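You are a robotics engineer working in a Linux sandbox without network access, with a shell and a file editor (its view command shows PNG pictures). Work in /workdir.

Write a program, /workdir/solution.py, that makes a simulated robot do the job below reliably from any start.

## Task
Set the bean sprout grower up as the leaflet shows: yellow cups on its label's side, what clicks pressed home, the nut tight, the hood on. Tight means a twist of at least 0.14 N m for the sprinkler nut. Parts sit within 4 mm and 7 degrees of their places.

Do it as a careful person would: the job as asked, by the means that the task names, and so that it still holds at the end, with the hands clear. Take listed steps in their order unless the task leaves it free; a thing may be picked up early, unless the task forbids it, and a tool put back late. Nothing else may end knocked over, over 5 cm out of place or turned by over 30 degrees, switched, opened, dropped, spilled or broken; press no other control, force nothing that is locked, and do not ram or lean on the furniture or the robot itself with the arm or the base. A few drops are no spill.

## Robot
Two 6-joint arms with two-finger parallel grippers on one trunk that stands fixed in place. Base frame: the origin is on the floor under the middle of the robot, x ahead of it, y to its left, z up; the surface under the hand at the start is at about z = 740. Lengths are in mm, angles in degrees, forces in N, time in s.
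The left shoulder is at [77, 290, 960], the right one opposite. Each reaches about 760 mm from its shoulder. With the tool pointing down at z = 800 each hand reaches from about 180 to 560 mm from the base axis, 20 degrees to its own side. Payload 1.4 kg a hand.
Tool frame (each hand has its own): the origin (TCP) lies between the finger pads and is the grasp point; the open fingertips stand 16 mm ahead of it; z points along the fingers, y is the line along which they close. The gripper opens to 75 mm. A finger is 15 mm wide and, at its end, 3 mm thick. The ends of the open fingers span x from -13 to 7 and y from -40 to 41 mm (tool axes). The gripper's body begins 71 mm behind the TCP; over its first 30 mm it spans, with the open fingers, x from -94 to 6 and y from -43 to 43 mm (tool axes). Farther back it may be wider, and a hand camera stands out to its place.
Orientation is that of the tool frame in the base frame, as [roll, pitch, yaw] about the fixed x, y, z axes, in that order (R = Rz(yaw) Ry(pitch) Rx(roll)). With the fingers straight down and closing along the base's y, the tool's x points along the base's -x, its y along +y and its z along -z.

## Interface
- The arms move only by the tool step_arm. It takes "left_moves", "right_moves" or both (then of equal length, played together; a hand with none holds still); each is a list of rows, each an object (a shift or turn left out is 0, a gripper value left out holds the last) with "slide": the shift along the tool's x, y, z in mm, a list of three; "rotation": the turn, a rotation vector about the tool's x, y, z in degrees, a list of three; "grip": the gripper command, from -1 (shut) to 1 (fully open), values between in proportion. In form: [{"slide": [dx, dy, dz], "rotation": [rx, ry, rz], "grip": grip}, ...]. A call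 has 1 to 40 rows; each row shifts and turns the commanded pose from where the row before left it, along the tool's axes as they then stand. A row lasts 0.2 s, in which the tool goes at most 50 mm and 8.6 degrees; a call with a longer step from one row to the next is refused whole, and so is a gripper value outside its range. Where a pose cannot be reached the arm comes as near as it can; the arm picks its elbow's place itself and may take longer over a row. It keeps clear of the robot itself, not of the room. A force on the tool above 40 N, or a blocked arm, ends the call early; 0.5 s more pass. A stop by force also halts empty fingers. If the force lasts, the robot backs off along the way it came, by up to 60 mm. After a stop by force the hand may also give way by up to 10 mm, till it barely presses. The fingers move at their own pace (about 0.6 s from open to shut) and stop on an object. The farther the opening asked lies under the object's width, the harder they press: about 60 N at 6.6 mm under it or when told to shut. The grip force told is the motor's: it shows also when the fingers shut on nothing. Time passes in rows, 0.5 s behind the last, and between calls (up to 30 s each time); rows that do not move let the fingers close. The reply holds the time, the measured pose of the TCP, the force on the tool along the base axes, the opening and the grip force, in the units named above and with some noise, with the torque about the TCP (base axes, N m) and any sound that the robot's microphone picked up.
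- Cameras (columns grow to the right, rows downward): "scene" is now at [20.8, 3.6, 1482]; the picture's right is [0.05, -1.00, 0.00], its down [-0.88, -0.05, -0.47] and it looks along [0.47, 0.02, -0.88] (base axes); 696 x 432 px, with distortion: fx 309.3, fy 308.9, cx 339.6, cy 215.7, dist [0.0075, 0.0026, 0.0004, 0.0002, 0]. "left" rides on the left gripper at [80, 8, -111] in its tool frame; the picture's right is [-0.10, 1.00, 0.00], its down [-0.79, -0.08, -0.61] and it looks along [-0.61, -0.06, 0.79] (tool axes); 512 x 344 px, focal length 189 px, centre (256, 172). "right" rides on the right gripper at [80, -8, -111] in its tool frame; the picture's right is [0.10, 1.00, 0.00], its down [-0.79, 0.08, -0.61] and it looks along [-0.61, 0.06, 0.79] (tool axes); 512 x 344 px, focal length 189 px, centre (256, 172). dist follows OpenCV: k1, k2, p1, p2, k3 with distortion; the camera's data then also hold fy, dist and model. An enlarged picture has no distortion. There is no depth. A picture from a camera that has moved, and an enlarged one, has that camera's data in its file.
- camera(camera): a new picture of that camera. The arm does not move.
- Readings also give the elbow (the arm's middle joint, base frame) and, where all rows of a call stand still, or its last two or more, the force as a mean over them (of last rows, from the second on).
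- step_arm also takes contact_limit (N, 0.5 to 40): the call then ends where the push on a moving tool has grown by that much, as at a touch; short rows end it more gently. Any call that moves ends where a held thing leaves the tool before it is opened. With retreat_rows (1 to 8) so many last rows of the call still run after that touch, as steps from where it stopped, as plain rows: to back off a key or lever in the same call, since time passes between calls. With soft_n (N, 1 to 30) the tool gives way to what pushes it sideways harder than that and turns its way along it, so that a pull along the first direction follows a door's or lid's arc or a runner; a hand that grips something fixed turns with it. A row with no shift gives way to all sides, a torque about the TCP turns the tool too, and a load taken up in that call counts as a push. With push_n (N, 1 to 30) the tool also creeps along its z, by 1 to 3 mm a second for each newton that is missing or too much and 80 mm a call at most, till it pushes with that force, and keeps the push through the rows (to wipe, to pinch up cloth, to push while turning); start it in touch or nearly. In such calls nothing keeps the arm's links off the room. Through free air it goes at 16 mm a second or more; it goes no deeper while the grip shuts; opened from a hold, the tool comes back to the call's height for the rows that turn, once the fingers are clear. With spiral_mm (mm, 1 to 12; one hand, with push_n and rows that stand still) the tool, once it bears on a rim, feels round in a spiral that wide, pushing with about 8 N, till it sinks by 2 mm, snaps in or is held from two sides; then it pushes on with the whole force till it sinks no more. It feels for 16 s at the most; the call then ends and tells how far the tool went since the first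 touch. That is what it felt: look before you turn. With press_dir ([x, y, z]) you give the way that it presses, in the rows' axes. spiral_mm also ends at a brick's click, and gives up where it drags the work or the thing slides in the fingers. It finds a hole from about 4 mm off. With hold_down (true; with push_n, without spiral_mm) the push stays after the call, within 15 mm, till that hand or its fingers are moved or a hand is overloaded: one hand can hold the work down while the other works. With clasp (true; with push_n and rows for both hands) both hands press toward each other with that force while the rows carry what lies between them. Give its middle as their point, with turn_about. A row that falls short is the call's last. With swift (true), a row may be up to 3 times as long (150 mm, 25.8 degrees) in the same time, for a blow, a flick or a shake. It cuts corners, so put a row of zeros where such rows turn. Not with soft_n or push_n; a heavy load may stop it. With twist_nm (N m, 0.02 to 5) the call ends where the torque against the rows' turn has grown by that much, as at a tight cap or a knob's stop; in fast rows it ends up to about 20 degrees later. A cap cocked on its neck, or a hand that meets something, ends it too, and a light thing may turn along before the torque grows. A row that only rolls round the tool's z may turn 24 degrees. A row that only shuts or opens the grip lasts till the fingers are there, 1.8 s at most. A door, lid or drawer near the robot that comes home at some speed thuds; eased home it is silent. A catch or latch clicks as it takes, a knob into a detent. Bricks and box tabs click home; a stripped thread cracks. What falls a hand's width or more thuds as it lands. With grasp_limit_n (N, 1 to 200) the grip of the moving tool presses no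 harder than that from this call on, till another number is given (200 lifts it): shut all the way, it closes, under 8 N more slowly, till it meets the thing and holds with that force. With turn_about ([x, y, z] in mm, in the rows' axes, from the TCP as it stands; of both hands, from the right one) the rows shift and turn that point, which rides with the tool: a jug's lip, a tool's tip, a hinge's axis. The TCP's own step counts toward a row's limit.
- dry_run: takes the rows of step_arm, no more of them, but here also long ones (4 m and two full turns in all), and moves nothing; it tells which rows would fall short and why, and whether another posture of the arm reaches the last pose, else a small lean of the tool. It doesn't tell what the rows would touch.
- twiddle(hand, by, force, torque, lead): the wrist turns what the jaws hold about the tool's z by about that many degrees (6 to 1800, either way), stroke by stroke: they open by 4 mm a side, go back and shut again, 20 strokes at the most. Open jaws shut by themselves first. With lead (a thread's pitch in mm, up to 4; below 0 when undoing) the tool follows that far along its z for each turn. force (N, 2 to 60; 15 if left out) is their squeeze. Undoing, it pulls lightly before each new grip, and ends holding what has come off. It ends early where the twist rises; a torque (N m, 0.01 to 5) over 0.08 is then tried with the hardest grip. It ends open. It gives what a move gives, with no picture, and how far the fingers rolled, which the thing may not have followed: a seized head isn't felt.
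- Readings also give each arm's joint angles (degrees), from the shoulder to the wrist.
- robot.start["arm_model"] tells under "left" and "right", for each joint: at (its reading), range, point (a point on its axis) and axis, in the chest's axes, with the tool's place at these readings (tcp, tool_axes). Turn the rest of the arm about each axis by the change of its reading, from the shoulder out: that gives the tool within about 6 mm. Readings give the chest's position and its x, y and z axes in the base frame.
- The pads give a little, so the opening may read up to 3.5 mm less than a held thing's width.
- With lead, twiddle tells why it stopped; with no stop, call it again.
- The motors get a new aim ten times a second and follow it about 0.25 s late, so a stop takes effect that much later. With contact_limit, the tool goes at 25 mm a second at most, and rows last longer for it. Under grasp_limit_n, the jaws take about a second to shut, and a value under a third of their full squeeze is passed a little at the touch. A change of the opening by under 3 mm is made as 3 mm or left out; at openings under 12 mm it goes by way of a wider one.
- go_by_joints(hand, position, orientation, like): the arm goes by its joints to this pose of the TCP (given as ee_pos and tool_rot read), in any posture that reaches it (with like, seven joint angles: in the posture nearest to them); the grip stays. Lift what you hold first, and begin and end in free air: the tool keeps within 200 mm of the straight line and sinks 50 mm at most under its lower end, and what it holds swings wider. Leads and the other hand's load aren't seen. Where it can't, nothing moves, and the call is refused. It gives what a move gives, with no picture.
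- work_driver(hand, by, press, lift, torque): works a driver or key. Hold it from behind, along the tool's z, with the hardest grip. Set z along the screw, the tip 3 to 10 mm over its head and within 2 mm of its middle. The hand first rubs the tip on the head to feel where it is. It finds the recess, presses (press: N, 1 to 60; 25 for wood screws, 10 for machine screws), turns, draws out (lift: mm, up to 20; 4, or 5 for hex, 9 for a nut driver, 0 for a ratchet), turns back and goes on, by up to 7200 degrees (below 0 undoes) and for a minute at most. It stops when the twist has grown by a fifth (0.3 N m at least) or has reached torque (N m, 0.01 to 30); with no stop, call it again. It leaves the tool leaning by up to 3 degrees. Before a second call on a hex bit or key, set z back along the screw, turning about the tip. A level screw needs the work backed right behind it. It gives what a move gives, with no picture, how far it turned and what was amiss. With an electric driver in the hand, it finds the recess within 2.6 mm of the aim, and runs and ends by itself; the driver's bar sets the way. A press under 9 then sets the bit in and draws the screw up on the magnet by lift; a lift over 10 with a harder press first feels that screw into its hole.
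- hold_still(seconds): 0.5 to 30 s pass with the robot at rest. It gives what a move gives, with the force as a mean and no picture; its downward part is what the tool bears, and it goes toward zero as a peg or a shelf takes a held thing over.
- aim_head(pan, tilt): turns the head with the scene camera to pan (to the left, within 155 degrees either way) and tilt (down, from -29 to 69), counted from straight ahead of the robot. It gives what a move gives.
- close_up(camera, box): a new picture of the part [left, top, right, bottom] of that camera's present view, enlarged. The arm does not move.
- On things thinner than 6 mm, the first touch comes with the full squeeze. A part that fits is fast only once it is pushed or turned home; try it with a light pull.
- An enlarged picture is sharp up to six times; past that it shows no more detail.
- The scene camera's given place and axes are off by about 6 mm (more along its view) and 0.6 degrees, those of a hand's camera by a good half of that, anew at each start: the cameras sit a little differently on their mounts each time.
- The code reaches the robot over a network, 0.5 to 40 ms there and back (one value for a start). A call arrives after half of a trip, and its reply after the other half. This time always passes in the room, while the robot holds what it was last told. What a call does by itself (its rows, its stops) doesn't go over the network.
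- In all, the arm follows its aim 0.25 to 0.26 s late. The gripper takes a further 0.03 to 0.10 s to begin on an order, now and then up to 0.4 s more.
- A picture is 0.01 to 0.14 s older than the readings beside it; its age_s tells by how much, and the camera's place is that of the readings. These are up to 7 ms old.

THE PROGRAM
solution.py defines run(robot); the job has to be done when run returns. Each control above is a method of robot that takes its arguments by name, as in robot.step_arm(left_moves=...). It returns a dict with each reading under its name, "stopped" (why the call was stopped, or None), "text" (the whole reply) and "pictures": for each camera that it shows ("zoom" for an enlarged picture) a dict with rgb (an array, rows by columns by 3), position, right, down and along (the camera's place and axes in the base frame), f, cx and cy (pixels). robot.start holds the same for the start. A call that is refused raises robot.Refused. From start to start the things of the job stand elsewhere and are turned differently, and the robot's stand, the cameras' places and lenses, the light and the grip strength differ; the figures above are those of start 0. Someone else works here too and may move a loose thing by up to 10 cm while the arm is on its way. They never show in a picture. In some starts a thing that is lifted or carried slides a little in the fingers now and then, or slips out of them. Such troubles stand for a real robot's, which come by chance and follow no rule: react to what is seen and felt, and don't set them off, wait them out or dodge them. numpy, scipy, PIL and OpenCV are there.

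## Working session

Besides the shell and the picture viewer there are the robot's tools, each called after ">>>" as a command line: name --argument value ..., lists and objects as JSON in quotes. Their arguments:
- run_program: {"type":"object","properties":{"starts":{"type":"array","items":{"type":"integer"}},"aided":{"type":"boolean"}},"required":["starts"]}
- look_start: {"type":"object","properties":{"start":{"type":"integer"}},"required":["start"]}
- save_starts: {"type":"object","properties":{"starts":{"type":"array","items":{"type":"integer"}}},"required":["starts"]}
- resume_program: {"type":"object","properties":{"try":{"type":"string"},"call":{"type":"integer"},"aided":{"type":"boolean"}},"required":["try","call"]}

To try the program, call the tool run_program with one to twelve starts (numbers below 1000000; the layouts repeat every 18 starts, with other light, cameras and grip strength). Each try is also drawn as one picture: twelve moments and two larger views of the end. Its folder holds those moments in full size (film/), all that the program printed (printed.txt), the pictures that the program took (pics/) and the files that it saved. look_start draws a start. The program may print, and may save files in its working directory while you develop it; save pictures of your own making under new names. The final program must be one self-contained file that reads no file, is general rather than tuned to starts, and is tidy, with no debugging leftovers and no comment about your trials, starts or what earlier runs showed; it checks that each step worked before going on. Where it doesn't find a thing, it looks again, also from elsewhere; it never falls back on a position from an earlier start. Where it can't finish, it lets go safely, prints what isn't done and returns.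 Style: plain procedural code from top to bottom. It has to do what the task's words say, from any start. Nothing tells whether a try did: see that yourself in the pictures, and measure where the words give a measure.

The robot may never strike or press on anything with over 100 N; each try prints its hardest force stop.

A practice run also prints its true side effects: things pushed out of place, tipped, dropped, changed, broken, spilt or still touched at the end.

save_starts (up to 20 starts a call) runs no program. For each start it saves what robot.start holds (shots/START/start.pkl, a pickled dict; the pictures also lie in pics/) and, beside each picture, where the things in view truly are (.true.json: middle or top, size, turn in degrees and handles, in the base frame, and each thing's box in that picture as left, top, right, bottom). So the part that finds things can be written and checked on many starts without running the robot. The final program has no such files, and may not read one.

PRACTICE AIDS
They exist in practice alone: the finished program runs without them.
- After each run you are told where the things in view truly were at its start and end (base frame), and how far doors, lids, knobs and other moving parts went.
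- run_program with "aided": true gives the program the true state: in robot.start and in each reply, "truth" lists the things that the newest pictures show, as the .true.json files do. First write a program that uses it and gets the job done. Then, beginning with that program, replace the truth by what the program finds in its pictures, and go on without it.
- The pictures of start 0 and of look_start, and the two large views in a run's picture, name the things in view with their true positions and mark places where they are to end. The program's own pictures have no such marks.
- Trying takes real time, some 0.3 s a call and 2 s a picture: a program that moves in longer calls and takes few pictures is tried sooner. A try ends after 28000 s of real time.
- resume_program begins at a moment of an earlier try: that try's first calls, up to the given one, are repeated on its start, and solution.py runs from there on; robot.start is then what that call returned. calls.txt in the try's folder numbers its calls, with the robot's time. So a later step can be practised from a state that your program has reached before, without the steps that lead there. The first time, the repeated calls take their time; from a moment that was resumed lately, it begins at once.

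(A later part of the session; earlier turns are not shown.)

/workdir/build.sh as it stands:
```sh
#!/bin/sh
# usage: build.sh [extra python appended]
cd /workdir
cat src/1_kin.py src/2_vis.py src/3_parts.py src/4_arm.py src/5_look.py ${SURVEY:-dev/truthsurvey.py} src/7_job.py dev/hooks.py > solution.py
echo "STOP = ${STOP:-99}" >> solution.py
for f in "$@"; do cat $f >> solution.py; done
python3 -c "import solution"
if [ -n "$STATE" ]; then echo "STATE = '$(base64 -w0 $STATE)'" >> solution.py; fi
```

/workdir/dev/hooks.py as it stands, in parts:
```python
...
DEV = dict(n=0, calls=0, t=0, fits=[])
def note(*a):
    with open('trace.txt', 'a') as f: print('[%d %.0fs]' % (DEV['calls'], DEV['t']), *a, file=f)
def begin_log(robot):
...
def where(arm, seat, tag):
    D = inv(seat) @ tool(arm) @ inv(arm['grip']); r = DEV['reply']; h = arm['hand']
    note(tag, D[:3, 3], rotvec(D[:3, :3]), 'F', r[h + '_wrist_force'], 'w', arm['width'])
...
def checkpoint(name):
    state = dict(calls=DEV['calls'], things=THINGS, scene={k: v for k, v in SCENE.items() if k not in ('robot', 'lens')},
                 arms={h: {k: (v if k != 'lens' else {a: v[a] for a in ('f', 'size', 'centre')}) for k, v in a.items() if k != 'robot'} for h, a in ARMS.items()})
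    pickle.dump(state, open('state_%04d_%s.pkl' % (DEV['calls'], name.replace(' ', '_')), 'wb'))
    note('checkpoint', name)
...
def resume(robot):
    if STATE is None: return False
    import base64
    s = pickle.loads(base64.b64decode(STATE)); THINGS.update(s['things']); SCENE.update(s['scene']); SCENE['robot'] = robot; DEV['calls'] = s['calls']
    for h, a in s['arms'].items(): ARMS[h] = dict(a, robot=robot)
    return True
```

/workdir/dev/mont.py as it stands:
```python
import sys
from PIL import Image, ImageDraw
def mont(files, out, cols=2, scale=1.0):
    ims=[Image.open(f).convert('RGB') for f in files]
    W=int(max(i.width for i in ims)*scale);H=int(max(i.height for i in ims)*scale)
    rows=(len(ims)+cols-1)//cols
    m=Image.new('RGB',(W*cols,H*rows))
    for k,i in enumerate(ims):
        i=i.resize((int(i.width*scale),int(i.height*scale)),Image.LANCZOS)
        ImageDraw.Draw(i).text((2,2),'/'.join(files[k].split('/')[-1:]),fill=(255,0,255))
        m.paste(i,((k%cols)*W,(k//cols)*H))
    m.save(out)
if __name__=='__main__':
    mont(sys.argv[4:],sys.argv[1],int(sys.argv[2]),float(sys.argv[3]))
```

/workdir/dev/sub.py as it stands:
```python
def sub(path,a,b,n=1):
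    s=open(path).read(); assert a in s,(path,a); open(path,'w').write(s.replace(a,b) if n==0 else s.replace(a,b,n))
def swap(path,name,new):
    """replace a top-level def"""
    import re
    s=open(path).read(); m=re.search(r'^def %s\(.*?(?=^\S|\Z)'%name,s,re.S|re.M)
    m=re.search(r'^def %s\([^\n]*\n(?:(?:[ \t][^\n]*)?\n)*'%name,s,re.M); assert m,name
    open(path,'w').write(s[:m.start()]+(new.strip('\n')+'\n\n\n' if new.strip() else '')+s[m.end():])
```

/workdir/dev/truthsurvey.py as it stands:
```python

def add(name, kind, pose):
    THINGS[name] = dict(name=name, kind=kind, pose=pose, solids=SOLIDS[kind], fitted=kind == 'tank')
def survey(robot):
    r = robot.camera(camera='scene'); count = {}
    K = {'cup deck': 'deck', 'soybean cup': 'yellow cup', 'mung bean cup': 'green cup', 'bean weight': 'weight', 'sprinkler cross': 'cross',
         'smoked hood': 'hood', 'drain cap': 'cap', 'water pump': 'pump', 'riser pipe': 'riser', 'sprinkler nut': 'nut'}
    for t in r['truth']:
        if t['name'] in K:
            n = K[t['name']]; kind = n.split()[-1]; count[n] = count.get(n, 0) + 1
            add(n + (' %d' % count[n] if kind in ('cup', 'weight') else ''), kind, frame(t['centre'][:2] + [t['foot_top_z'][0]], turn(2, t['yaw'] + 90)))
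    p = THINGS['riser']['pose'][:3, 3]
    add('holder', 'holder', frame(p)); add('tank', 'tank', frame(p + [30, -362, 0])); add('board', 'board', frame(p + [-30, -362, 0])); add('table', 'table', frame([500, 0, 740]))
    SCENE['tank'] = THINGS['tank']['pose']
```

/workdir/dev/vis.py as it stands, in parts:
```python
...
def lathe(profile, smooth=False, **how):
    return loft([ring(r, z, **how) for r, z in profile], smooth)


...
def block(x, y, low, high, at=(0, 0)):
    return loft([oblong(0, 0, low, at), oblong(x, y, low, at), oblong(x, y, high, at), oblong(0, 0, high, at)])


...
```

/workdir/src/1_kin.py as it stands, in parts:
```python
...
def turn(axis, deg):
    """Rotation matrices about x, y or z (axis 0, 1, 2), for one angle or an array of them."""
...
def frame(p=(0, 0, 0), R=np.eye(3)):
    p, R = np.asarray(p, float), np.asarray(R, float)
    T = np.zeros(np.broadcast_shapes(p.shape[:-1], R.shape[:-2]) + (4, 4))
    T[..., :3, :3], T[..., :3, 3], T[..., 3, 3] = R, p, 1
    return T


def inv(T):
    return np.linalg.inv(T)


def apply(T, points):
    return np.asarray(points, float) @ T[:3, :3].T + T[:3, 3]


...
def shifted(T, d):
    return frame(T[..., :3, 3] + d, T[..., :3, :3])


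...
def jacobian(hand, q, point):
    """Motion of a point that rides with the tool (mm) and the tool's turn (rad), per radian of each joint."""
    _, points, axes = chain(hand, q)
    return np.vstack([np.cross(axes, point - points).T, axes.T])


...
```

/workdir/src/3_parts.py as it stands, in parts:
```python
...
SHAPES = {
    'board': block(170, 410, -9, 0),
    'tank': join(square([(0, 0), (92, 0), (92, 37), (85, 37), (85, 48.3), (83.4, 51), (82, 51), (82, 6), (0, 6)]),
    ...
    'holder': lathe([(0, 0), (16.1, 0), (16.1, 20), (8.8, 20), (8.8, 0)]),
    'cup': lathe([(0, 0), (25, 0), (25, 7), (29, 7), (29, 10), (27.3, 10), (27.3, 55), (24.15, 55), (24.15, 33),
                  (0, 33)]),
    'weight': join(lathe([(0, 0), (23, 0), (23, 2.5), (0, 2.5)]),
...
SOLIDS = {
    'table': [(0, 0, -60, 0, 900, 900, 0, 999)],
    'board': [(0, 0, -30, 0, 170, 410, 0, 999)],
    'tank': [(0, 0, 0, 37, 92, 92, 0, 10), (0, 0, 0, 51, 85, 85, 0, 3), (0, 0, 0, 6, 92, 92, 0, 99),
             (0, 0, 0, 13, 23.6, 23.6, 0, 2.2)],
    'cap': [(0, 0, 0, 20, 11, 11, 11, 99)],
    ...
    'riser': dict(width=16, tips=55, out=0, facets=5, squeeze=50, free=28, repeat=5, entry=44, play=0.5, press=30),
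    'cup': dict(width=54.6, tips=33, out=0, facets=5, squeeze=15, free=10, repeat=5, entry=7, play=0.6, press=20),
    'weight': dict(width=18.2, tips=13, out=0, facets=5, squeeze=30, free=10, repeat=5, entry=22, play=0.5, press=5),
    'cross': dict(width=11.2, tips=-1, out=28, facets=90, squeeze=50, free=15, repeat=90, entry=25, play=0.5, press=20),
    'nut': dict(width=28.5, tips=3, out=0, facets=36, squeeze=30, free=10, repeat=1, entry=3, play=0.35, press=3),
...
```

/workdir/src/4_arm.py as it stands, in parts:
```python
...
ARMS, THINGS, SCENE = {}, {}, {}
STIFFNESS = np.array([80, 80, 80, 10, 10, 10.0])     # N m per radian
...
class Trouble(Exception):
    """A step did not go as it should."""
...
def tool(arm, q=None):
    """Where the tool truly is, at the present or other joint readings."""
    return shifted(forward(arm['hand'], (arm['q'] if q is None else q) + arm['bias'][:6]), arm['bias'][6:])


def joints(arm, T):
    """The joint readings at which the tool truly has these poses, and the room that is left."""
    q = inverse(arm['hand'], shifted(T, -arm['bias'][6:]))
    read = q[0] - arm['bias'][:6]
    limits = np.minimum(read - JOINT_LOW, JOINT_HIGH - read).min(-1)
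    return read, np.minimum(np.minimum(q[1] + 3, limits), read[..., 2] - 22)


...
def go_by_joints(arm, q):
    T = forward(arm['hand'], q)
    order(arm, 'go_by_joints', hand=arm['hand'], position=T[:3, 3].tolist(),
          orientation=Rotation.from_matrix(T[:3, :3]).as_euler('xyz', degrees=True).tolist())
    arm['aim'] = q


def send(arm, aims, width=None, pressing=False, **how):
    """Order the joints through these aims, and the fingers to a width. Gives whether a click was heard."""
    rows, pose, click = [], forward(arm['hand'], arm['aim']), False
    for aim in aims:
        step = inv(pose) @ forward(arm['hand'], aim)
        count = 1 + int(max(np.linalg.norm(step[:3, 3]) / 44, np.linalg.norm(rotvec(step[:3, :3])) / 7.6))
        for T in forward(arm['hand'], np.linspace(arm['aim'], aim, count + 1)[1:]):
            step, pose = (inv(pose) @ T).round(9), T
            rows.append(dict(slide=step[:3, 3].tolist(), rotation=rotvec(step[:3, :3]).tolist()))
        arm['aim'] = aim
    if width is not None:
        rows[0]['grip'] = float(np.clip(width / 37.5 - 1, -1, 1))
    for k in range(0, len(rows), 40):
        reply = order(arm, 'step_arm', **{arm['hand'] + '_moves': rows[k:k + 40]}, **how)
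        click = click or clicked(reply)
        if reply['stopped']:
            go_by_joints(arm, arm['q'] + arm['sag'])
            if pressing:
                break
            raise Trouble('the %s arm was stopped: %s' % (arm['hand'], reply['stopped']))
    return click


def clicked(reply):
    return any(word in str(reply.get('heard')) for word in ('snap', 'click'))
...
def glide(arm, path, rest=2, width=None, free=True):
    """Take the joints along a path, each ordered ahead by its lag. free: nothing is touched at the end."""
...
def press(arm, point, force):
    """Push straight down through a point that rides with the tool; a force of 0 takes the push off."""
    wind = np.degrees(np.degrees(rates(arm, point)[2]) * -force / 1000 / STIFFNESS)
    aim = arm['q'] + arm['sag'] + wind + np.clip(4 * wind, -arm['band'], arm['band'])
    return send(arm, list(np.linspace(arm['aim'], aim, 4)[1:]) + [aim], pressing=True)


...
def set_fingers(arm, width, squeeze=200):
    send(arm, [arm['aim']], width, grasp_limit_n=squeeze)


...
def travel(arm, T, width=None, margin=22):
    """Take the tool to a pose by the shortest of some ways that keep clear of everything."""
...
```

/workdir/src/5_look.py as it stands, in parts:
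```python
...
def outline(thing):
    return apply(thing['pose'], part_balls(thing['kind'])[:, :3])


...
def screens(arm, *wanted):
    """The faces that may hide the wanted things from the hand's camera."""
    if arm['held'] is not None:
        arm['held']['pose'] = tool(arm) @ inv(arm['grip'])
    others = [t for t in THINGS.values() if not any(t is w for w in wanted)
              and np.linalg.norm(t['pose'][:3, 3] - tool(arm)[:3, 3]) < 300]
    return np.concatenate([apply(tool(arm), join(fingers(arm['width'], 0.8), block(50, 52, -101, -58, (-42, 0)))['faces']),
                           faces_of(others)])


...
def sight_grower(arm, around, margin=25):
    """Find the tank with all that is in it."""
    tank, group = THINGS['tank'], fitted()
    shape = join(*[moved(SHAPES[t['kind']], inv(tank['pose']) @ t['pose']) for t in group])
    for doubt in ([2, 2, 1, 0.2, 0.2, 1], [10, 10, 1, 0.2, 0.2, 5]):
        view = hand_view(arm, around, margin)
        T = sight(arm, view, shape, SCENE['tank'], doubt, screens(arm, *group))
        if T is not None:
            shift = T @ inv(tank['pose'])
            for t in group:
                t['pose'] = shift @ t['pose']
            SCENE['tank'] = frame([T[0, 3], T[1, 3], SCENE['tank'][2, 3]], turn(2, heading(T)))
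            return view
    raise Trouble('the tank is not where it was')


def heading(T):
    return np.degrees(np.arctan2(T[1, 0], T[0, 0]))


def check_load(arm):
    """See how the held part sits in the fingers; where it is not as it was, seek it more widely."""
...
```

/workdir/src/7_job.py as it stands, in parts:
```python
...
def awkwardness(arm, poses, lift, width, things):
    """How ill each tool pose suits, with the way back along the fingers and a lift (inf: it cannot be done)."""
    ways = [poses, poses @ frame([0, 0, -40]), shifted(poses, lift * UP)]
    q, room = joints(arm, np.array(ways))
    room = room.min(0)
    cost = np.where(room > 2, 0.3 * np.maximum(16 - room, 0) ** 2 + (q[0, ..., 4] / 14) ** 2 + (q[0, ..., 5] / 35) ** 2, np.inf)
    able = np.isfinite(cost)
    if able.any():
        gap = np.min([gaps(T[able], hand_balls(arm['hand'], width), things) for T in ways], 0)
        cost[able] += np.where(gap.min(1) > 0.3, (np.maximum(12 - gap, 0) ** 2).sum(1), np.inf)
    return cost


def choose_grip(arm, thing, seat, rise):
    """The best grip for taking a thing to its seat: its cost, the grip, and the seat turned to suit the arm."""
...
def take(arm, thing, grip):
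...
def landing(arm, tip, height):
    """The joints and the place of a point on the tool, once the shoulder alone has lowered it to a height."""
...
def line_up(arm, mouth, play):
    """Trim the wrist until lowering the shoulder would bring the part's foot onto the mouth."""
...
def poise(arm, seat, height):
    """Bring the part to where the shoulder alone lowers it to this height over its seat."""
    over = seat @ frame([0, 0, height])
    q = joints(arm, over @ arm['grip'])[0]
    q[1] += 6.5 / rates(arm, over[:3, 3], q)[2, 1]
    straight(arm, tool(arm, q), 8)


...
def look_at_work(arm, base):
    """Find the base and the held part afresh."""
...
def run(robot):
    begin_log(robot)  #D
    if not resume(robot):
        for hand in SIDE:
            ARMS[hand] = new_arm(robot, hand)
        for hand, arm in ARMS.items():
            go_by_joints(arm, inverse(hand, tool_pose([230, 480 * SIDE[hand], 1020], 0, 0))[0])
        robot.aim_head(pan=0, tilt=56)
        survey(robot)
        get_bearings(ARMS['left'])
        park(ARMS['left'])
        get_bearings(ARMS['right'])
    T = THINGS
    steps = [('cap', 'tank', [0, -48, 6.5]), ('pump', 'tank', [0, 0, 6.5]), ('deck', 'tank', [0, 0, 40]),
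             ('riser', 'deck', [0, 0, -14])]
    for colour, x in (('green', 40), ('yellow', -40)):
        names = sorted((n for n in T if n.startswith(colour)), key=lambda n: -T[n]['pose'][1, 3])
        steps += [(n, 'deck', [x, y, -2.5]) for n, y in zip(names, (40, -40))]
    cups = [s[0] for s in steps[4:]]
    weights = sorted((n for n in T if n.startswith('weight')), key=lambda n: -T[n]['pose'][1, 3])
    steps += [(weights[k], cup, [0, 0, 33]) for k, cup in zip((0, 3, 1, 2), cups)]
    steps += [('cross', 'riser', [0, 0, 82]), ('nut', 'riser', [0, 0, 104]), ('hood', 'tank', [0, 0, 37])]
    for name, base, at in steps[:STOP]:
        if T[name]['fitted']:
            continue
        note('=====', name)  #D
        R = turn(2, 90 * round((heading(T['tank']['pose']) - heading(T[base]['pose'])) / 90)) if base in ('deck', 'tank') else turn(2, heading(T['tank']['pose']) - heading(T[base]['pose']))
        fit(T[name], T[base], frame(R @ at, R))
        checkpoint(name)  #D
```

View /tmp/m.jpg

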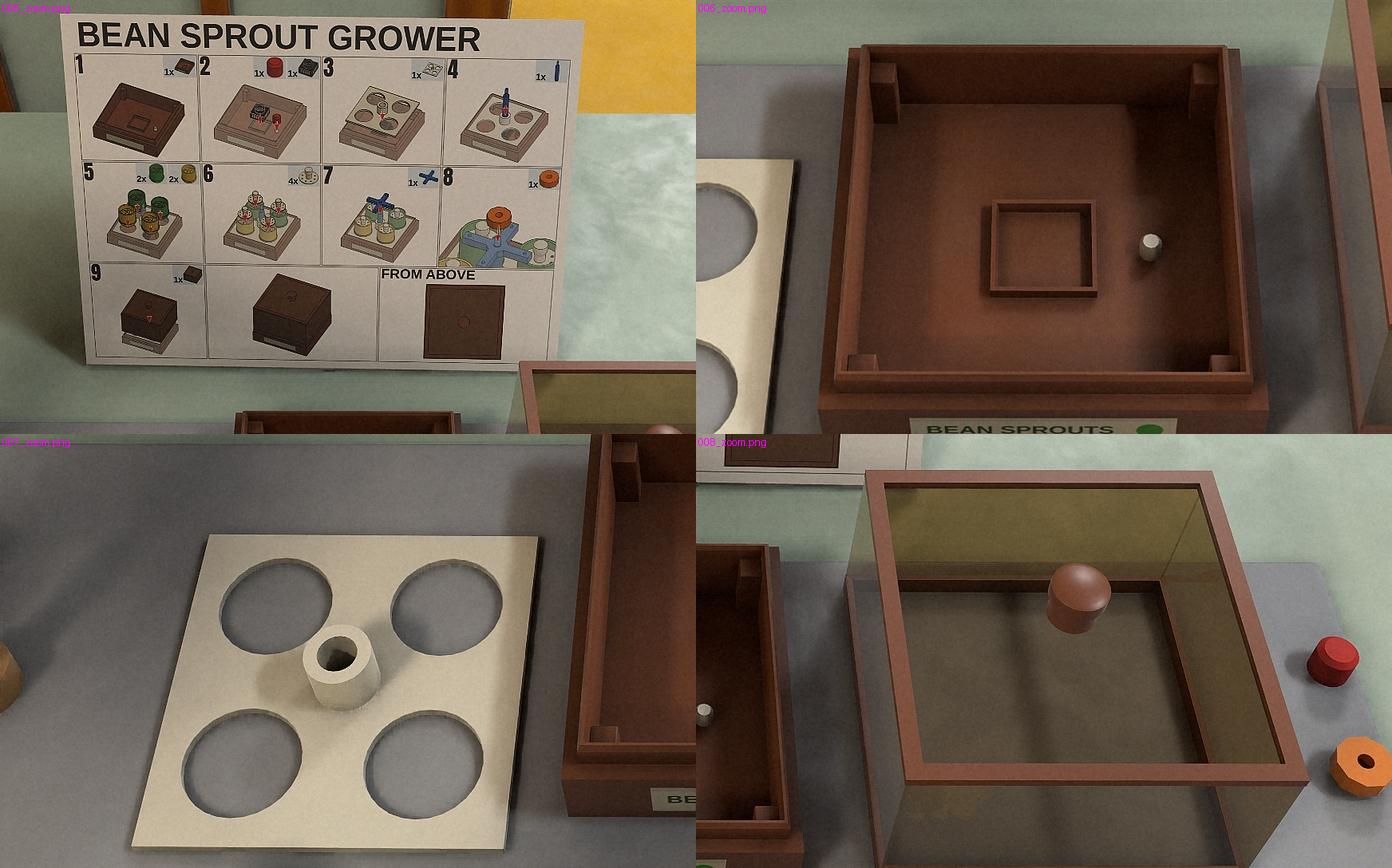

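```bash
cd /workdir
cat > /tmp/e.py <<'E'
exec(open('/workdir/dev/sub.py').read())
p='/workdir/src/3_parts.py'
sub(p,"""lathe([(0, 0), (25, 0), (25, 7), (29, 7), (29, 10), (27.3, 10), (27.3, 55), (24.15, 55), (24.15, 33),
                  (0, 33)]),""","""lathe([(0, 0), (23, 0), (25, 11.4), (29.3, 11.4), (29.3, 15.5), (27.3, 15.5), (27.3, 55), (24.1, 55),
                  (24.1, 20), (0, 20)]),""")
sub(p,"    'board': block(","    'robot': block(151, 433, 700, 850),\n    'board': block(")
sub(p,"    'table': [","    'robot': [(0, 0, 0, 860, 163, 445, 0, 999)] + [(60, y, 860, 1015, 61, 61, 61, 99) for y in (300, -300)],\n    'table': [")
sub(p,"'cup': dict(width=54.6, tips=33, out=0, facets=5, squeeze=15, free=10, repeat=5, entry=7, play=0.6, press=20)","'cup': dict(width=54.6, tips=33, out=0, facets=5, squeeze=20, free=10, repeat=5, entry=11.4, play=1.2, press=3)")
sub('/workdir/src/5_look.py',"and np.linalg.norm(t['pose'][:3, 3] - tool(arm)[:3, 3]) < 300]","and (t['kind'] == 'robot' or np.linalg.norm(t['pose'][:3, 3] - tool(arm)[:3, 3]) < 300)]")
p='/workdir/src/7_job.py'
sub(p,"[x, y, -2.5]","[x, y, -7]")
sub(p,"    able = np.isfinite(cost)\n","    cost += np.maximum(165 - (poses @ arm['mount'])[..., 0, 3], 0)\n    able = np.isfinite(cost)\n")
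p='/workdir/src/4_arm.py'
sub(p,"""            raise Trouble('the %s arm was stopped: %s' % (arm['hand'], reply['stopped']))
""","""            raise Trouble('the %s arm was stopped: %s' % (arm['hand'], reply['stopped']))
    if not pressing and (np.abs(arm['q'] - arm['aim']) > [5, 5, 5, 9, 9, 9]).any():
        go_by_joints(arm, arm['q'] + arm['sag'])
        raise Trouble('the %s arm fell short' % arm['hand'])
""")
sub('/workdir/dev/truthsurvey.py',"    SCENE['tank']","    add('robot', 'robot', frame())\n    SCENE['tank']")
sub('/workdir/dev/hooks.py',"    return True\n","""    if 'robot' not in THINGS: THINGS['robot'] = dict(name='robot', kind='robot', pose=frame(), fitted=False)
    for t in THINGS.values(): t['solids'] = SOLIDS.get(t['kind'], t.get('solids'))
    return True
""")
E
python3 /tmp/e.py;STOP=13 STATE=runs/014_start1/state_0194_green_cup_2.pkl ./build.sh
```

```text
(no output)
```

>>> resume_program --try "014_start1" --call 194

```text
start 1: the program ran to its end; ended at 672 s after 245 calls; force stops 0; side effects: none; picture: runs/018_start1/film.png
truly, at the start (base frame, mm): cup deck middle [430.0, 225.0, 764.0], turned -90.0 degrees; soybean cup middle [322.0, 474.0, 767.0], turned -67.0 degrees; bean weight middle [257.0, 168.0, 764.0], turned -63.0 degrees; soybean cup middle [255.0, -160.0, 776.0], turned -90.0 degrees; bean weight middle [255.0, 78.0, 764.0], turned -90.0 degrees; mung bean cup middle [287.0, -250.0, 776.0], turned -13.0 degrees; bean weight middle [255.0, 1.0, 764.0], turned -90.0 degrees; mung bean cup middle [265.0, 291.0, 776.0], turned -123.0 degrees; bean weight middle [216.0, -71.0, 764.0], turned -149.0 degrees; sprinkler cross middle [255.0, -355.0, 762.0], turned -90.0 degrees; smoked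 hood middle [430.0, -222.0, 813.0], turned -90.0 degrees; drain cap middle [340.0, -355.0, 759.0], turned -90.0 degrees; water pump middle [588.0, 330.0, 755.0], turned -108.0 degrees; riser pipe middle [400.0, 362.0, 802.0], turned -90.0 degrees; sprinkler nut middle [470.0, -392.0, 756.0], turned -63.0 degrees; grey sprouter board middle [370.0, 0.0, 754.0], turned -90.0 degrees
truly, at the end (base frame, mm): cup deck middle [431.0, 0.0, 804.0], turned -90.0 degrees; soybean cup middle [393.0, 42.0, 809.0], turned -138.0 degrees; bean weight middle [472.0, 42.0, 837.0], turned -92.0 degrees; soybean cup middle [393.0, -38.0, 809.0], turned -101.0 degrees; bean weight middle [394.0, 42.0, 837.0], turned -100.0 degrees; mung bean cup middle [473.0, -41.0, 809.0], turned 152.0 degrees; bean weight middle [394.0, -38.0, 837.0], turned -113.0 degrees; mung bean cup middle [471.0, 41.0, 809.0], turned -117.0 degrees; bean weight middle [474.0, -41.0, 837.0], turned 153.0 degrees; sprinkler cross middle [430.0, 0.0, 862.0], turned 1.0 degrees; smoked hood middle [430.0, -222.0, 813.0], turned -90.0 degrees; drain cap middle [430.0, -48.0, 765.0], turned 18.0 degrees; water pump middle [430.0, 0.0, 770.0], turned -90.0 degrees; riser pipe middle [430.0, 0.0, 829.0], turned -143.0 degrees; sprouter tank middle [430.0, 0.0, 774.0], turned -90.0 degrees; grey sprouter board middle [370.0, 0.0, 754.0], turned -90.0 degrees
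```

```bash
cd /workdir && cut -c1-150 runs/018_start1/trace.txt | grep -v ' line \| miss \|travel\| sight \|checkpoint\| base \| near ' | grep -v ' load 0.[6-9]' | tail -75; grep -c ' line ' runs/018_start1/trace.txt
```

```text
[241 341s] ===== yellow cup 2
[241 341s] grip left yellow cup 2 lean 20 yaw 295 265 cost 54 25 29
[241 341s] grip right yellow cup 2 lean 20 yaw 55 40 cost 51 25 25
[248 356s] width 53.2
[260 372s] lowered [-1.02 -2.25  6.73] [-0.69  0.74 -1.53] F [-2.3, -1.5, 0.5] w 53.2
[261 373s] down [0.1  1.07 0.3 ] [ 0.11 -0.22  0.48] F [-0.1, 0.0, 0.8] w 53.2
[262 374s] press 3 [ 0.21 -0.86 -2.2 ] [-0.27 -0.06  0.34] F [-0.2, 0.1, 4.3] w 53.2
[263 376s] eased [ 0.89 -0.81 -1.4 ] [-0.19 -0.12  0.24] F [-1.0, -0.7, -0.7] w 53.2
[267 378s] v030 placed 0.84 [-38.85 -38.41  -9.06] [0.13 0.   0.19]
[267 378s] ===== weight 1
[267 378s] grip left weight 1 lean 25 yaw 275 325 cost 134 26 107
[267 378s] grip right weight 1 lean 25 yaw 45 40 cost 133 25 107
[273 388s] width 16.3
[294 418s] lowered [-1.35 -1.35 13.56] [ 0.02  2.88 -4.44] F [-2.5, -4.2, 0.5] w 16.3
[295 420s] down [1.25 0.27 9.79] [ 0.35 -0.36 -0.19] F [4.0, 2.4, 4.4] w 16.3
[296 437s] LAG [39.69 39.28 85.59 18.14  1.13  0.17] [40.45 46.9  68.51 37.16  0.85 -0.19] ['t: 437.3', 'the right tool went since the first touch: [1
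[296 437s] REPLY step_arm None ['the right tool went since the first touch=[1.0, 0.9, -1.2]']
[297 438s] felt [6.38 5.46 9.65] [ 7.42 -8.54  0.97] F [-0.6, -0.1, 0.8] w 16.3
[298 439s] press 3 [5.28 5.61 8.43] [ 7.28 -8.39  0.98] F [3.0, 0.8, 6.6] w 16.3
[299 441s] eased [5.89 5.97 9.96] [ 7.49 -8.61  0.97] F [1.2, -0.5, 1.8] w 16.3
[303 443s] v040 placed 0.77 [-0.03  0.76 41.77] [-0.21 -0.05 -0.23]
[303 443s] ===== weight 4
[303 443s] grip left weight 4 lean 20 yaw 330 325 cost 176 66 110
[303 443s] grip right weight 4 lean 25 yaw 150 30 cost 172 64 107
[309 453s] width 16.7
[311 454s] v043 load 0.58 [0.67 0.12 0.28] [0.08 0.04 0.37] [0.11 0.08 0.26 0.72 0.3  1.5 ] 16.7 31.2
[326 478s] lowered [ 0.52 -0.13 20.36] [-1.19  0.    0.09] F [-1.6, 0.0, 0.5] w 16.7
[327 479s] pushed [ 4.33 -2.16 14.89] [-1.67 -0.88  0.14] F [1.1, 0.9, 0.4] w 16.7
[328 480s] eased [ 3.98 -1.61 15.68] [-1.61 -0.8   0.04] F [-1.2, 0.4, -1.9] w 16.7
[329 482s] down [-1.92  0.43  7.53] [-0.17  0.52 -0.26] F [1.3, 0.7, 6.9] w 16.7
[330 499s] REPLY step_arm None ['the right tool went since the first touch=[0.4, 0.2, -0.4]']
[331 499s] felt [-3.88  3.89  7.98] [1.42 5.12 0.29] F [-2.6, -0.3, 2.0] w 16.7
[332 501s] press 3 [-3.51  2.95  6.88] [1.3  4.95 0.39] F [-1.8, 0.3, 4.3] w 16.7
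[333 502s] eased [-4.12  3.52  8.08] [1.42 5.12 0.29] F [-1.6, -0.7, -0.5] w 16.7
[337 505s] v050 placed 0.71 [-1.5   2.48 42.57] [-0.28 -0.01  0.18]
[337 505s] ===== weight 2
[337 505s] grip left weight 2 lean 25 yaw 300 325 cost 133 25 107
[337 505s] grip right weight 2 lean 25 yaw 65 50 cost 133 25 107
[345 516s] width 16.7
[355 528s] lowered [-0.32 -1.56 15.53] [-0.13  0.51  1.14] F [-2.0, -1.9, 0.3] w 16.7
[356 529s] down [0.14 0.77 6.83] [0.3  0.04 0.26] F [0.3, -0.1, 6.2] w 16.7
[357 546s] LAG [45.44 30.25 98.79 17.56  1.93  0.05] [45.8  36.55 89.79 27.84  1.3  -0.21] ['t: 546.1', 'the right tool went since the first touch: [0
[357 546s] REPLY step_arm None ['the right tool went since the first touch=[0.6, -0.1, -0.5]']
[358 547s] felt [3.04 4.35 7.22] [ 6.88 -3.14 -0.39] F [0.8, 0.6, 2.2] w 16.7
[359 548s] press 3 [2.61 3.73 6.11] [ 6.7  -3.04 -0.4 ] F [1.5, 1.1, 5.2] w 16.7
[360 550s] eased [3.32 4.35 7.51] [ 6.92 -3.07 -0.45] F [-0.7, -0.7, -0.9] w 16.7
[364 552s] v060 placed 0.72 [-0.73  1.96 41.73] [-0.24  0.03 -0.16]
[364 552s] ===== weight 3
[364 552s] grip left weight 3 lean 25 yaw 300 315 cost 133 25 107
[364 552s] grip right weight 3 lean 25 yaw 60 40 cost 133 25 107
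[371 563s] width 16.7
[392 592s] lowered [-1.77 -2.02 14.57] [-0.9   2.5  -1.54] F [-1.7, -0.8, 0.6] w 16.7
[393 594s] down [1.99 1.63 7.95] [ 0.23 -0.08 -0.17] F [0.2, 0.3, 9.6] w 16.7
[394 610s] REPLY step_arm None ['the right tool went since the first touch=[0.5, 0.0, -0.9]']
[395 611s] felt [5.1  3.99 8.19] [ 5.4  -2.98  2.41] F [-1.8, -0.6, 3.5] w 16.7
[396 612s] press 3 [4.13 3.78 7.47] [ 5.24 -2.87  2.51] F [0.2, 1.3, 6.1] w 16.7
[397 614s] eased [4.39 4.54 8.59] [ 5.53 -2.96  2.46] F [0.2, 0.9, 1.0] w 16.7
[401 616s] v070 placed 0.77 [ 1.23  0.61 41.54] [0.24 0.15 0.09]
[401 616s] ===== cross
[401 616s] grip left cross lean -35 yaw 0 0 cost inf inf inf
[401 616s] grip right cross lean 20 yaw 270 0 cost 81 53 27
[409 631s] width 11.0
[424 652s] lowered [-0.01 -0.12 24.43] [ 0.12 -0.14  0.49] F [-0.7, -0.9, 0.8] w 11.0
[425 653s] pushed [-1.04  0.76 22.64] [0.33 0.13 0.39] F [1.7, 1.7, 4.5] w 11.0
[426 655s] eased [-0.92  0.35 23.54] [0.33 0.04 0.42] F [0.1, -0.2, -1.1] w 11.0
[427 659s] REPLY step_arm stopped in row 5 (right hand): it sank and bears again, or is held from two sides; the commanded pose is now the measured on
[428 660s] felt [ 0.37 -0.88 -1.4 ] [-0.53 -1.14  0.39] F [1.6, 2.0, -0.7] w 11.0
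[429 661s] down [ 1.   -0.29  2.76] [-0.2  -0.68 -0.3 ] F [-3.8, -3.2, -0.9] w 11.0
[430 662s] press 3 [ 0.65  1.18 -0.23] [ 0.4  -0.62 -0.24] F [-0.4, 0.0, 0.6] w 11.0
[431 664s] press 6 [ 0.49  1.54 -3.13] [ 0.6  -0.63 -0.14] F [-3.1, -2.5, 3.7] w 11.0
[432 665s] press 10 [ 0.48  1.64 -3.73] [ 0.6  -0.63 -0.14] F [2.0, 1.3, 10.4] w 11.0
[433 666s] press 15 [ 0.63  2.49 -5.43] [ 0.8  -0.64 -0.04] F [1.7, 1.7, 15.5] w 11.0
[434 668s] press 20 [ -0.05   3.27 -10.41] [ 1.41 -0.49 -0.02] F [1.3, 1.1, 19.9] w 11.0
[435 669s] eased [ 0.95 -0.36 -5.83] [ 0.57 -1.1  -0.27] F [-0.6, 0.0, 1.6] w 11.0
[439 672s] v080 placed 0.73 [ 0.07 -0.37 81.13] [-0.4  -0.41  0.31]
48
```

```bash
cd /workdir
cat > /tmp/e.py <<'E'
exec(open('/workdir/dev/sub.py').read())
p='/workdir/src/3_parts.py'
sub(p,"entry=22, play=0.5, press=5","entry=15, play=0.8, press=3")
sub(p,"entry=25, play=0.5, press=20","entry=25, play=0.5, press=3")
sub('/workdir/src/7_job.py',"[0, 0, 33]","[0, 0, 40]")
E
python3 /tmp/e.py; cat > /tmp/x.py <<'E'
def run(robot):
    global LEANS
    begin_log(robot); resume(robot)
    T=THINGS; thing,base=T['nut'],T['riser']; arm=ARMS['right']
    place=frame([0,0,107]); seat=base['pose']@place
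    LEANS=np.array([20])
    cost,grip,yaw=choose_grip(arm,thing,seat,20); place=place@frame(R=turn(2,yaw))
    take(arm,thing,grip)
    travel(arm, base['pose'] @ place @ frame([0, 0, 22]) @ arm['grip'])
    check_load(arm)
    sight_grower(arm, outline(THINGS['tank']))
    poise(arm, base['pose'] @ place, 0)
    look_at_work(arm, base)
    seat = base['pose'] @ place
    mouth=seat[:3,3]
    line_up(arm, mouth, 0.35)
    look_at_work(arm, base)
    seat = base['pose'] @ place
    where(arm,seat,'over')
    checkpoint('over')
    q = landing(arm, inv(arm['grip'])[:3, 3], mouth[2] - 9)[0]
    aim = q + arm['sag'] + np.eye(6)[1] * arm['band']
    send(arm, list(np.linspace(arm['q'] + arm['sag'], aim, 5)) + [aim])
    where(arm, seat, 'lowered')
    look_at_work(arm, base)
    seat = base['pose'] @ place
    where(arm, seat, 'seen')
    checkpoint('on')
E
STATE=runs/018_start1/state_0439_cross.pkl ./build.sh /tmp/x.py
```

```text
(no output)
```

>>> resume_program --try "018_start1" --call 439

```text
start 1: the program ran to its end; ended at 717 s after 31 calls; force stops 0; side effects: sprout nut is still touched; picture: runs/019_start1/film.png
truly, at the start (base frame, mm): cup deck middle [430.0, 225.0, 764.0], turned -90.0 degrees; soybean cup middle [322.0, 474.0, 767.0], turned -67.0 degrees; bean weight middle [257.0, 168.0, 764.0], turned -63.0 degrees; soybean cup middle [255.0, -160.0, 776.0], turned -90.0 degrees; bean weight middle [255.0, 78.0, 764.0], turned -90.0 degrees; mung bean cup middle [287.0, -250.0, 776.0], turned -13.0 degrees; bean weight middle [255.0, 1.0, 764.0], turned -90.0 degrees; mung bean cup middle [265.0, 291.0, 776.0], turned -123.0 degrees; bean weight middle [216.0, -71.0, 764.0], turned -149.0 degrees; sprinkler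 cross middle [255.0, -355.0, 762.0], turned -90.0 degrees; smoked hood middle [430.0, -222.0, 813.0], turned -90.0 degrees; drain cap middle [340.0, -355.0, 759.0], turned -90.0 degrees; water pump middle [588.0, 330.0, 755.0], turned -108.0 degrees; riser pipe middle [400.0, 362.0, 802.0], turned -90.0 degrees; sprinkler nut middle [470.0, -392.0, 756.0], turned -63.0 degrees; grey sprouter board middle [370.0, 0.0, 754.0], turned -90.0 degrees
truly, at the end (base frame, mm): cup deck middle [431.0, 1.0, 804.0], turned -90.0 degrees; soybean cup middle [392.0, 40.0, 809.0], turned -139.0 degrees; bean weight middle [468.0, 39.0, 837.0], turned -92.0 degrees; soybean cup middle [392.0, -37.0, 809.0], turned -100.0 degrees; bean weight middle [393.0, 39.0, 837.0], turned -100.0 degrees; mung bean cup middle [472.0, -38.0, 809.0], turned 164.0 degrees; bean weight middle [394.0, -37.0, 837.0], turned -112.0 degrees; mung bean cup middle [469.0, 39.0, 809.0], turned -123.0 degrees; bean weight middle [471.0, -38.0, 837.0], turned 149.0 degrees; sprinkler cross middle [430.0, 0.0, 862.0], turned 1.0 degrees; smoked hood middle [430.0, -222.0, 813.0], turned -90.0 degrees; drain cap middle [430.0, -48.0, 765.0], turned 18.0 degrees; water pump middle [430.0, 0.0, 770.0], turned -90.0 degrees; riser pipe middle [430.0, 0.0, 829.0], turned -143.0 degrees; sprinkler nut middle [430.0, 0.0, 882.0], turned -15.0 degrees; sprouter tank middle [430.0, 0.0, 774.0], turned -90.0 degrees
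```

```bash
cd /workdir && cut -c1-170 runs/019_start1/trace.txt; ls runs/019_start1/*.pkl; cd runs/019_start1; python3 ../../dev/mont.py /tmp/m.jpg 3 1.0 v002*.jpg v003*.jpg v009*.jpg v010*.jpg v012*.jpg v013*.jpg
```

```text
[439 0s] grip right nut lean 20 yaw 324 90 cost 126 101 25
[439 0s] travel right [ 453.45 -389.38  806.06] len 494 lack 0.0
[441 680s] v001 sight 0.73 [-1.26 -1.94 -2.16] [-0.33  0.25  0.2 ] [4.2  4.19 2.49 1.11 1.1  2.1 ]
[443 682s] v002 near 0.74 [0.5  0.35 0.3 ] [-1.21 -0.98 -8.38]
[444 683s] miss [ 0.79 -1.15 -1.08]
[445 685s] width 28.5
[447 686s] v003 load 0.63 [ 0.44 -0.05  0.17] [0.22 0.05 0.97] [0.24 0.05 0.34 0.24 0.22 0.23] 28.5 26.1
[447 686s] travel right [428.82  -1.98 925.36] len 503 lack 0.4
[449 691s] v004 load 0.63 [ 0.1   0.   -0.16] [0.03 0.1  0.03] [0.26 0.05 0.37 0.25 0.25 0.24] 28.5 25.6
[450 691s] v005 sight 0.52 [-0.45  1.59  0.32] [ 0.12  0.64 -0.4 ] [4.1  3.93 2.58 0.54 0.57 1.21]
[452 694s] v006 sight 0.47 [-0.11 -0.72  0.4 ] [0.02 0.81 0.15] [3.63 3.53 2.46 0.49 0.52 1.19]
[453 694s] v007 load 0.68 [ 0.07 -0.02 -0.1 ] [0.04 0.05 0.07] [0.2  0.05 0.29 0.24 0.21 0.22] 28.5 26.2
[453 694s] v008 base 0.69 [ 0.83 -0.88  0.01] [0.32 3.56 1.61 2.62 0.21 6.59]
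[453 694s] line [-0.95 -3.98] gap 7.2
[454 696s] line [0.5  1.21] gap 6.7
[455 698s] line [1.61 0.98] gap 6.7
[456 700s] line [1.18 1.17] gap 6.8
[457 701s] line [1.14 0.49] gap 6.9
[458 703s] line [2.53 1.68] gap 6.7
[459 705s] line [1.17 0.47] gap 7.6
[460 707s] line [2.34 1.38] gap 7.7
[461 708s] line [1.81 1.17] gap 7.9
[462 710s] line [0.84 0.51] gap 8.2
[463 711s] line [1.21 2.03] gap 7.7
[464 713s] line [1.16 1.7 ] gap 7.8
[466 714s] v009 sight 0.47 [-0.55  0.94  1.  ] [ 0.04  0.41 -0.1 ] [3.57 3.5  2.43 0.47 0.49 1.19]
[467 714s] v010 load 0.66 [-0.05 -0.    0.06] [ 0.11 -0.06  0.1 ] [0.21 0.05 0.3  0.24 0.21 0.23] 28.5 25.9
[467 714s] v011 base 0.73 [ 0.11 -0.1   0.  ] [ 0.3   3.87 10.    3.07  0.22  8.05]
[467 714s] over [ 0.53 -1.13  8.06] [-0.83  0.1  -0.91] F [-1.9, -2.3, -1.4] w 28.5
[467 714s] checkpoint over
[468 717s] lowered [-0.33  0.31 -7.45] [ 0.27  1.47 -0.67] F [-3.4, -0.8, -1.5] w 28.5
[469 717s] v012 sight 0.50 [-1.44 -0.49  0.32] [-0.09  0.58  0.04] [3.5  3.43 2.42 0.47 0.48 1.18]
[470 717s] v013 load 0.64 [ 0.11 -0.01  0.13] [-0.15 -1.48  0.55] [0.21 0.05 0.32 0.25 0.23 0.23] 28.5 25.4
[470 717s] v014 base 0.87 [0.05 0.17 0.  ] [ 0.79  5.67 10.    5.75  0.83  9.97]
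[470 717s] seen [ 0.8   0.11 -7.43] [-0.62 -0.14 -1.15] F [-3.4, -0.8, -1.5] w 28.5
[470 717s] checkpoint on
runs/019_start1/fits.pkl
runs/019_start1/state_0467_over.pkl
runs/019_start1/state_0470_on.pkl
```

View /tmp/m.jpg

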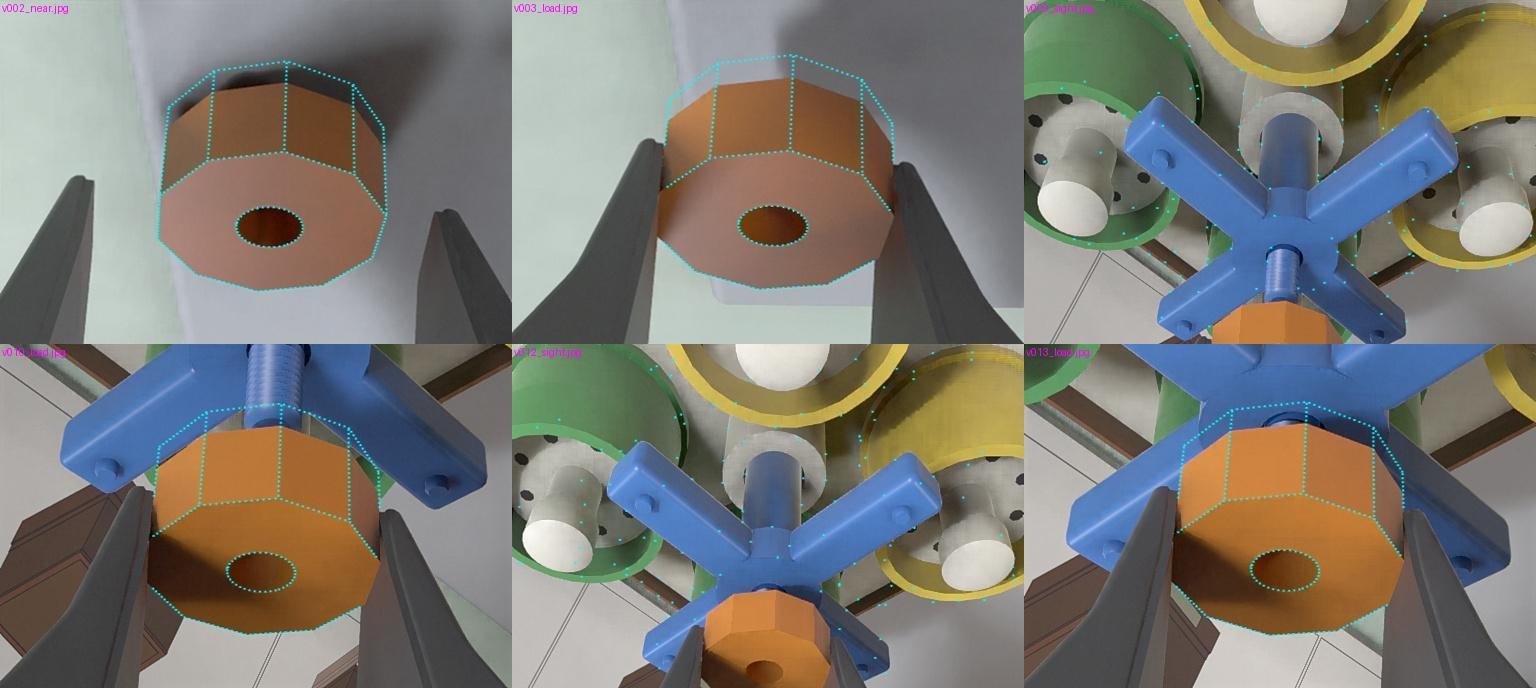

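```bash
cd /workdir && cat > /tmp/x.py <<'E'
def about(c,a): return frame(c)@frame(R=turn(2,a))@frame(-np.asarray(c))
def run(robot):
    begin_log(robot); resume(robot)
    T=THINGS; thing,base=T['nut'],T['riser']; arm=ARMS['right']
    seat=base['pose']@frame([0,0,92]); c=seat[:3,3]
    def say(tag):
        r=DEV['reply']; D=inv(seat)@tool(arm)@inv(arm['grip'])
        J=jacobian('right',arm['q'],tool(arm)[:3,3]); tau=np.radians(arm['aim']-arm['q']-arm['sag'])*STIFFNESS
        note(tag,D[:3,3],'yaw %.1f'%heading(tool(arm)),'M',r['right_moment'],'F',r['right_wrist_force'],'lag',arm['aim']-arm['q'],'w',arm['width'])
    a=np.arange(-150,151,15); note([(int(x),int(joints(arm,about(c,x)@tool(arm))[1])) for x in a])
    for f in (1,2,4):
        press(arm,c,f); say('press')
    press(arm,c,0); say('eased')
    for s in range(10):
        set_fingers(arm,42)
        H=tool(arm); H=shifted(H,(c-apply(H,inv(arm['grip'])[:3,3]))*[1,1,0])
        back=72 if s==0 else 144
        glide(arm,joints(arm,np.array([about(c,x)@H for x in np.arange(6,back+1,6)]))[0]); say('back')
        H=about(c,back)@H
        set_fingers(arm,0,30); say('shut')
        for k in range(6):
            H=shifted(H,[0,0,tool(arm)[2,3]-H[2,3]-1])
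            glide(arm,joints(arm,np.array([about(c,-x)@H for x in np.arange(4,25,4)]))[0],free=False,rest=1); H=about(c,-24)@H; say('turn %d'%(s*144+k*24+24))
            if abs(DEV['reply']['right_moment'][2])>0.45: 
                checkpoint('tight'); robot.camera(camera='right'); return
        robot.camera(camera='right')
        note([(t['name'],t['centre'],t['yaw']) for t in DEV.get('truth',[]) if any(k in t['name'] for k in ('nut','cross','tank','riser'))])
E
STATE=runs/019_start1/state_0470_on.pkl ./build.sh /tmp/x.py
```

```text
(no output)
```

>>> resume_program --try "019_start1" --call 470 --aided true

```text
start 1: the program ran to its end; ended at 917 s after 104 calls; force stops 0; side effects: sprout nut is still touched; picture: runs/020_start1/film.png
truly, at the start (base frame, mm): cup deck middle [430.0, 225.0, 764.0], turned -90.0 degrees; soybean cup middle [322.0, 474.0, 767.0], turned -67.0 degrees; bean weight middle [257.0, 168.0, 764.0], turned -63.0 degrees; soybean cup middle [255.0, -160.0, 776.0], turned -90.0 degrees; bean weight middle [255.0, 78.0, 764.0], turned -90.0 degrees; mung bean cup middle [287.0, -250.0, 776.0], turned -13.0 degrees; bean weight middle [255.0, 1.0, 764.0], turned -90.0 degrees; mung bean cup middle [265.0, 291.0, 776.0], turned -123.0 degrees; bean weight middle [216.0, -71.0, 764.0], turned -149.0 degrees; sprinkler cross middle [255.0, -355.0, 762.0], turned -90.0 degrees; smoked hood middle [430.0, -222.0, 813.0], turned -90.0 degrees; drain cap middle [340.0, -355.0, 759.0], turned -90.0 degrees; water pump middle [588.0, 330.0, 755.0], turned -108.0 degrees; riser pipe middle [400.0, 362.0, 802.0], turned -90.0 degrees; sprinkler nut middle [470.0, -392.0, 756.0], turned -63.0 degrees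; grey sprouter board middle [370.0, 0.0, 754.0], turned -90.0 degrees
truly, at the end (base frame, mm): cup deck middle [431.0, 1.0, 804.0], turned -90.0 degrees; soybean cup middle [392.0, 40.0, 809.0], turned -139.0 degrees; bean weight middle [468.0, 39.0, 837.0], turned -92.0 degrees; soybean cup middle [393.0, -38.0, 809.0], turned -100.0 degrees; bean weight middle [393.0, 39.0, 837.0], turned -100.0 degrees; mung bean cup middle [472.0, -38.0, 809.0], turned 164.0 degrees; bean weight middle [394.0, -37.0, 837.0], turned -112.0 degrees; mung bean cup middle [470.0, 39.0, 809.0], turned -123.0 degrees; bean weight middle [472.0, -38.0, 837.0], turned 149.0 degrees; sprinkler cross middle [430.0, 0.0, 862.0], turned -84.0 degrees; smoked hood middle [430.0, -222.0, 813.0], turned -90.0 degrees; riser pipe middle [431.0, 0.0, 829.0], turned 130.0 degrees; sprinkler nut middle [431.0, 0.0, 878.0], turned 32.0 degrees; sprouter tank middle [431.0, 0.0, 774.0], turned -90.0 degrees; grey sprouter board middle [370.0, 0.0, 754.0], turned -90.0 degrees; sprouter leaflet middle [666.0, 67.0, 873.0], turned -91.0 degrees
```

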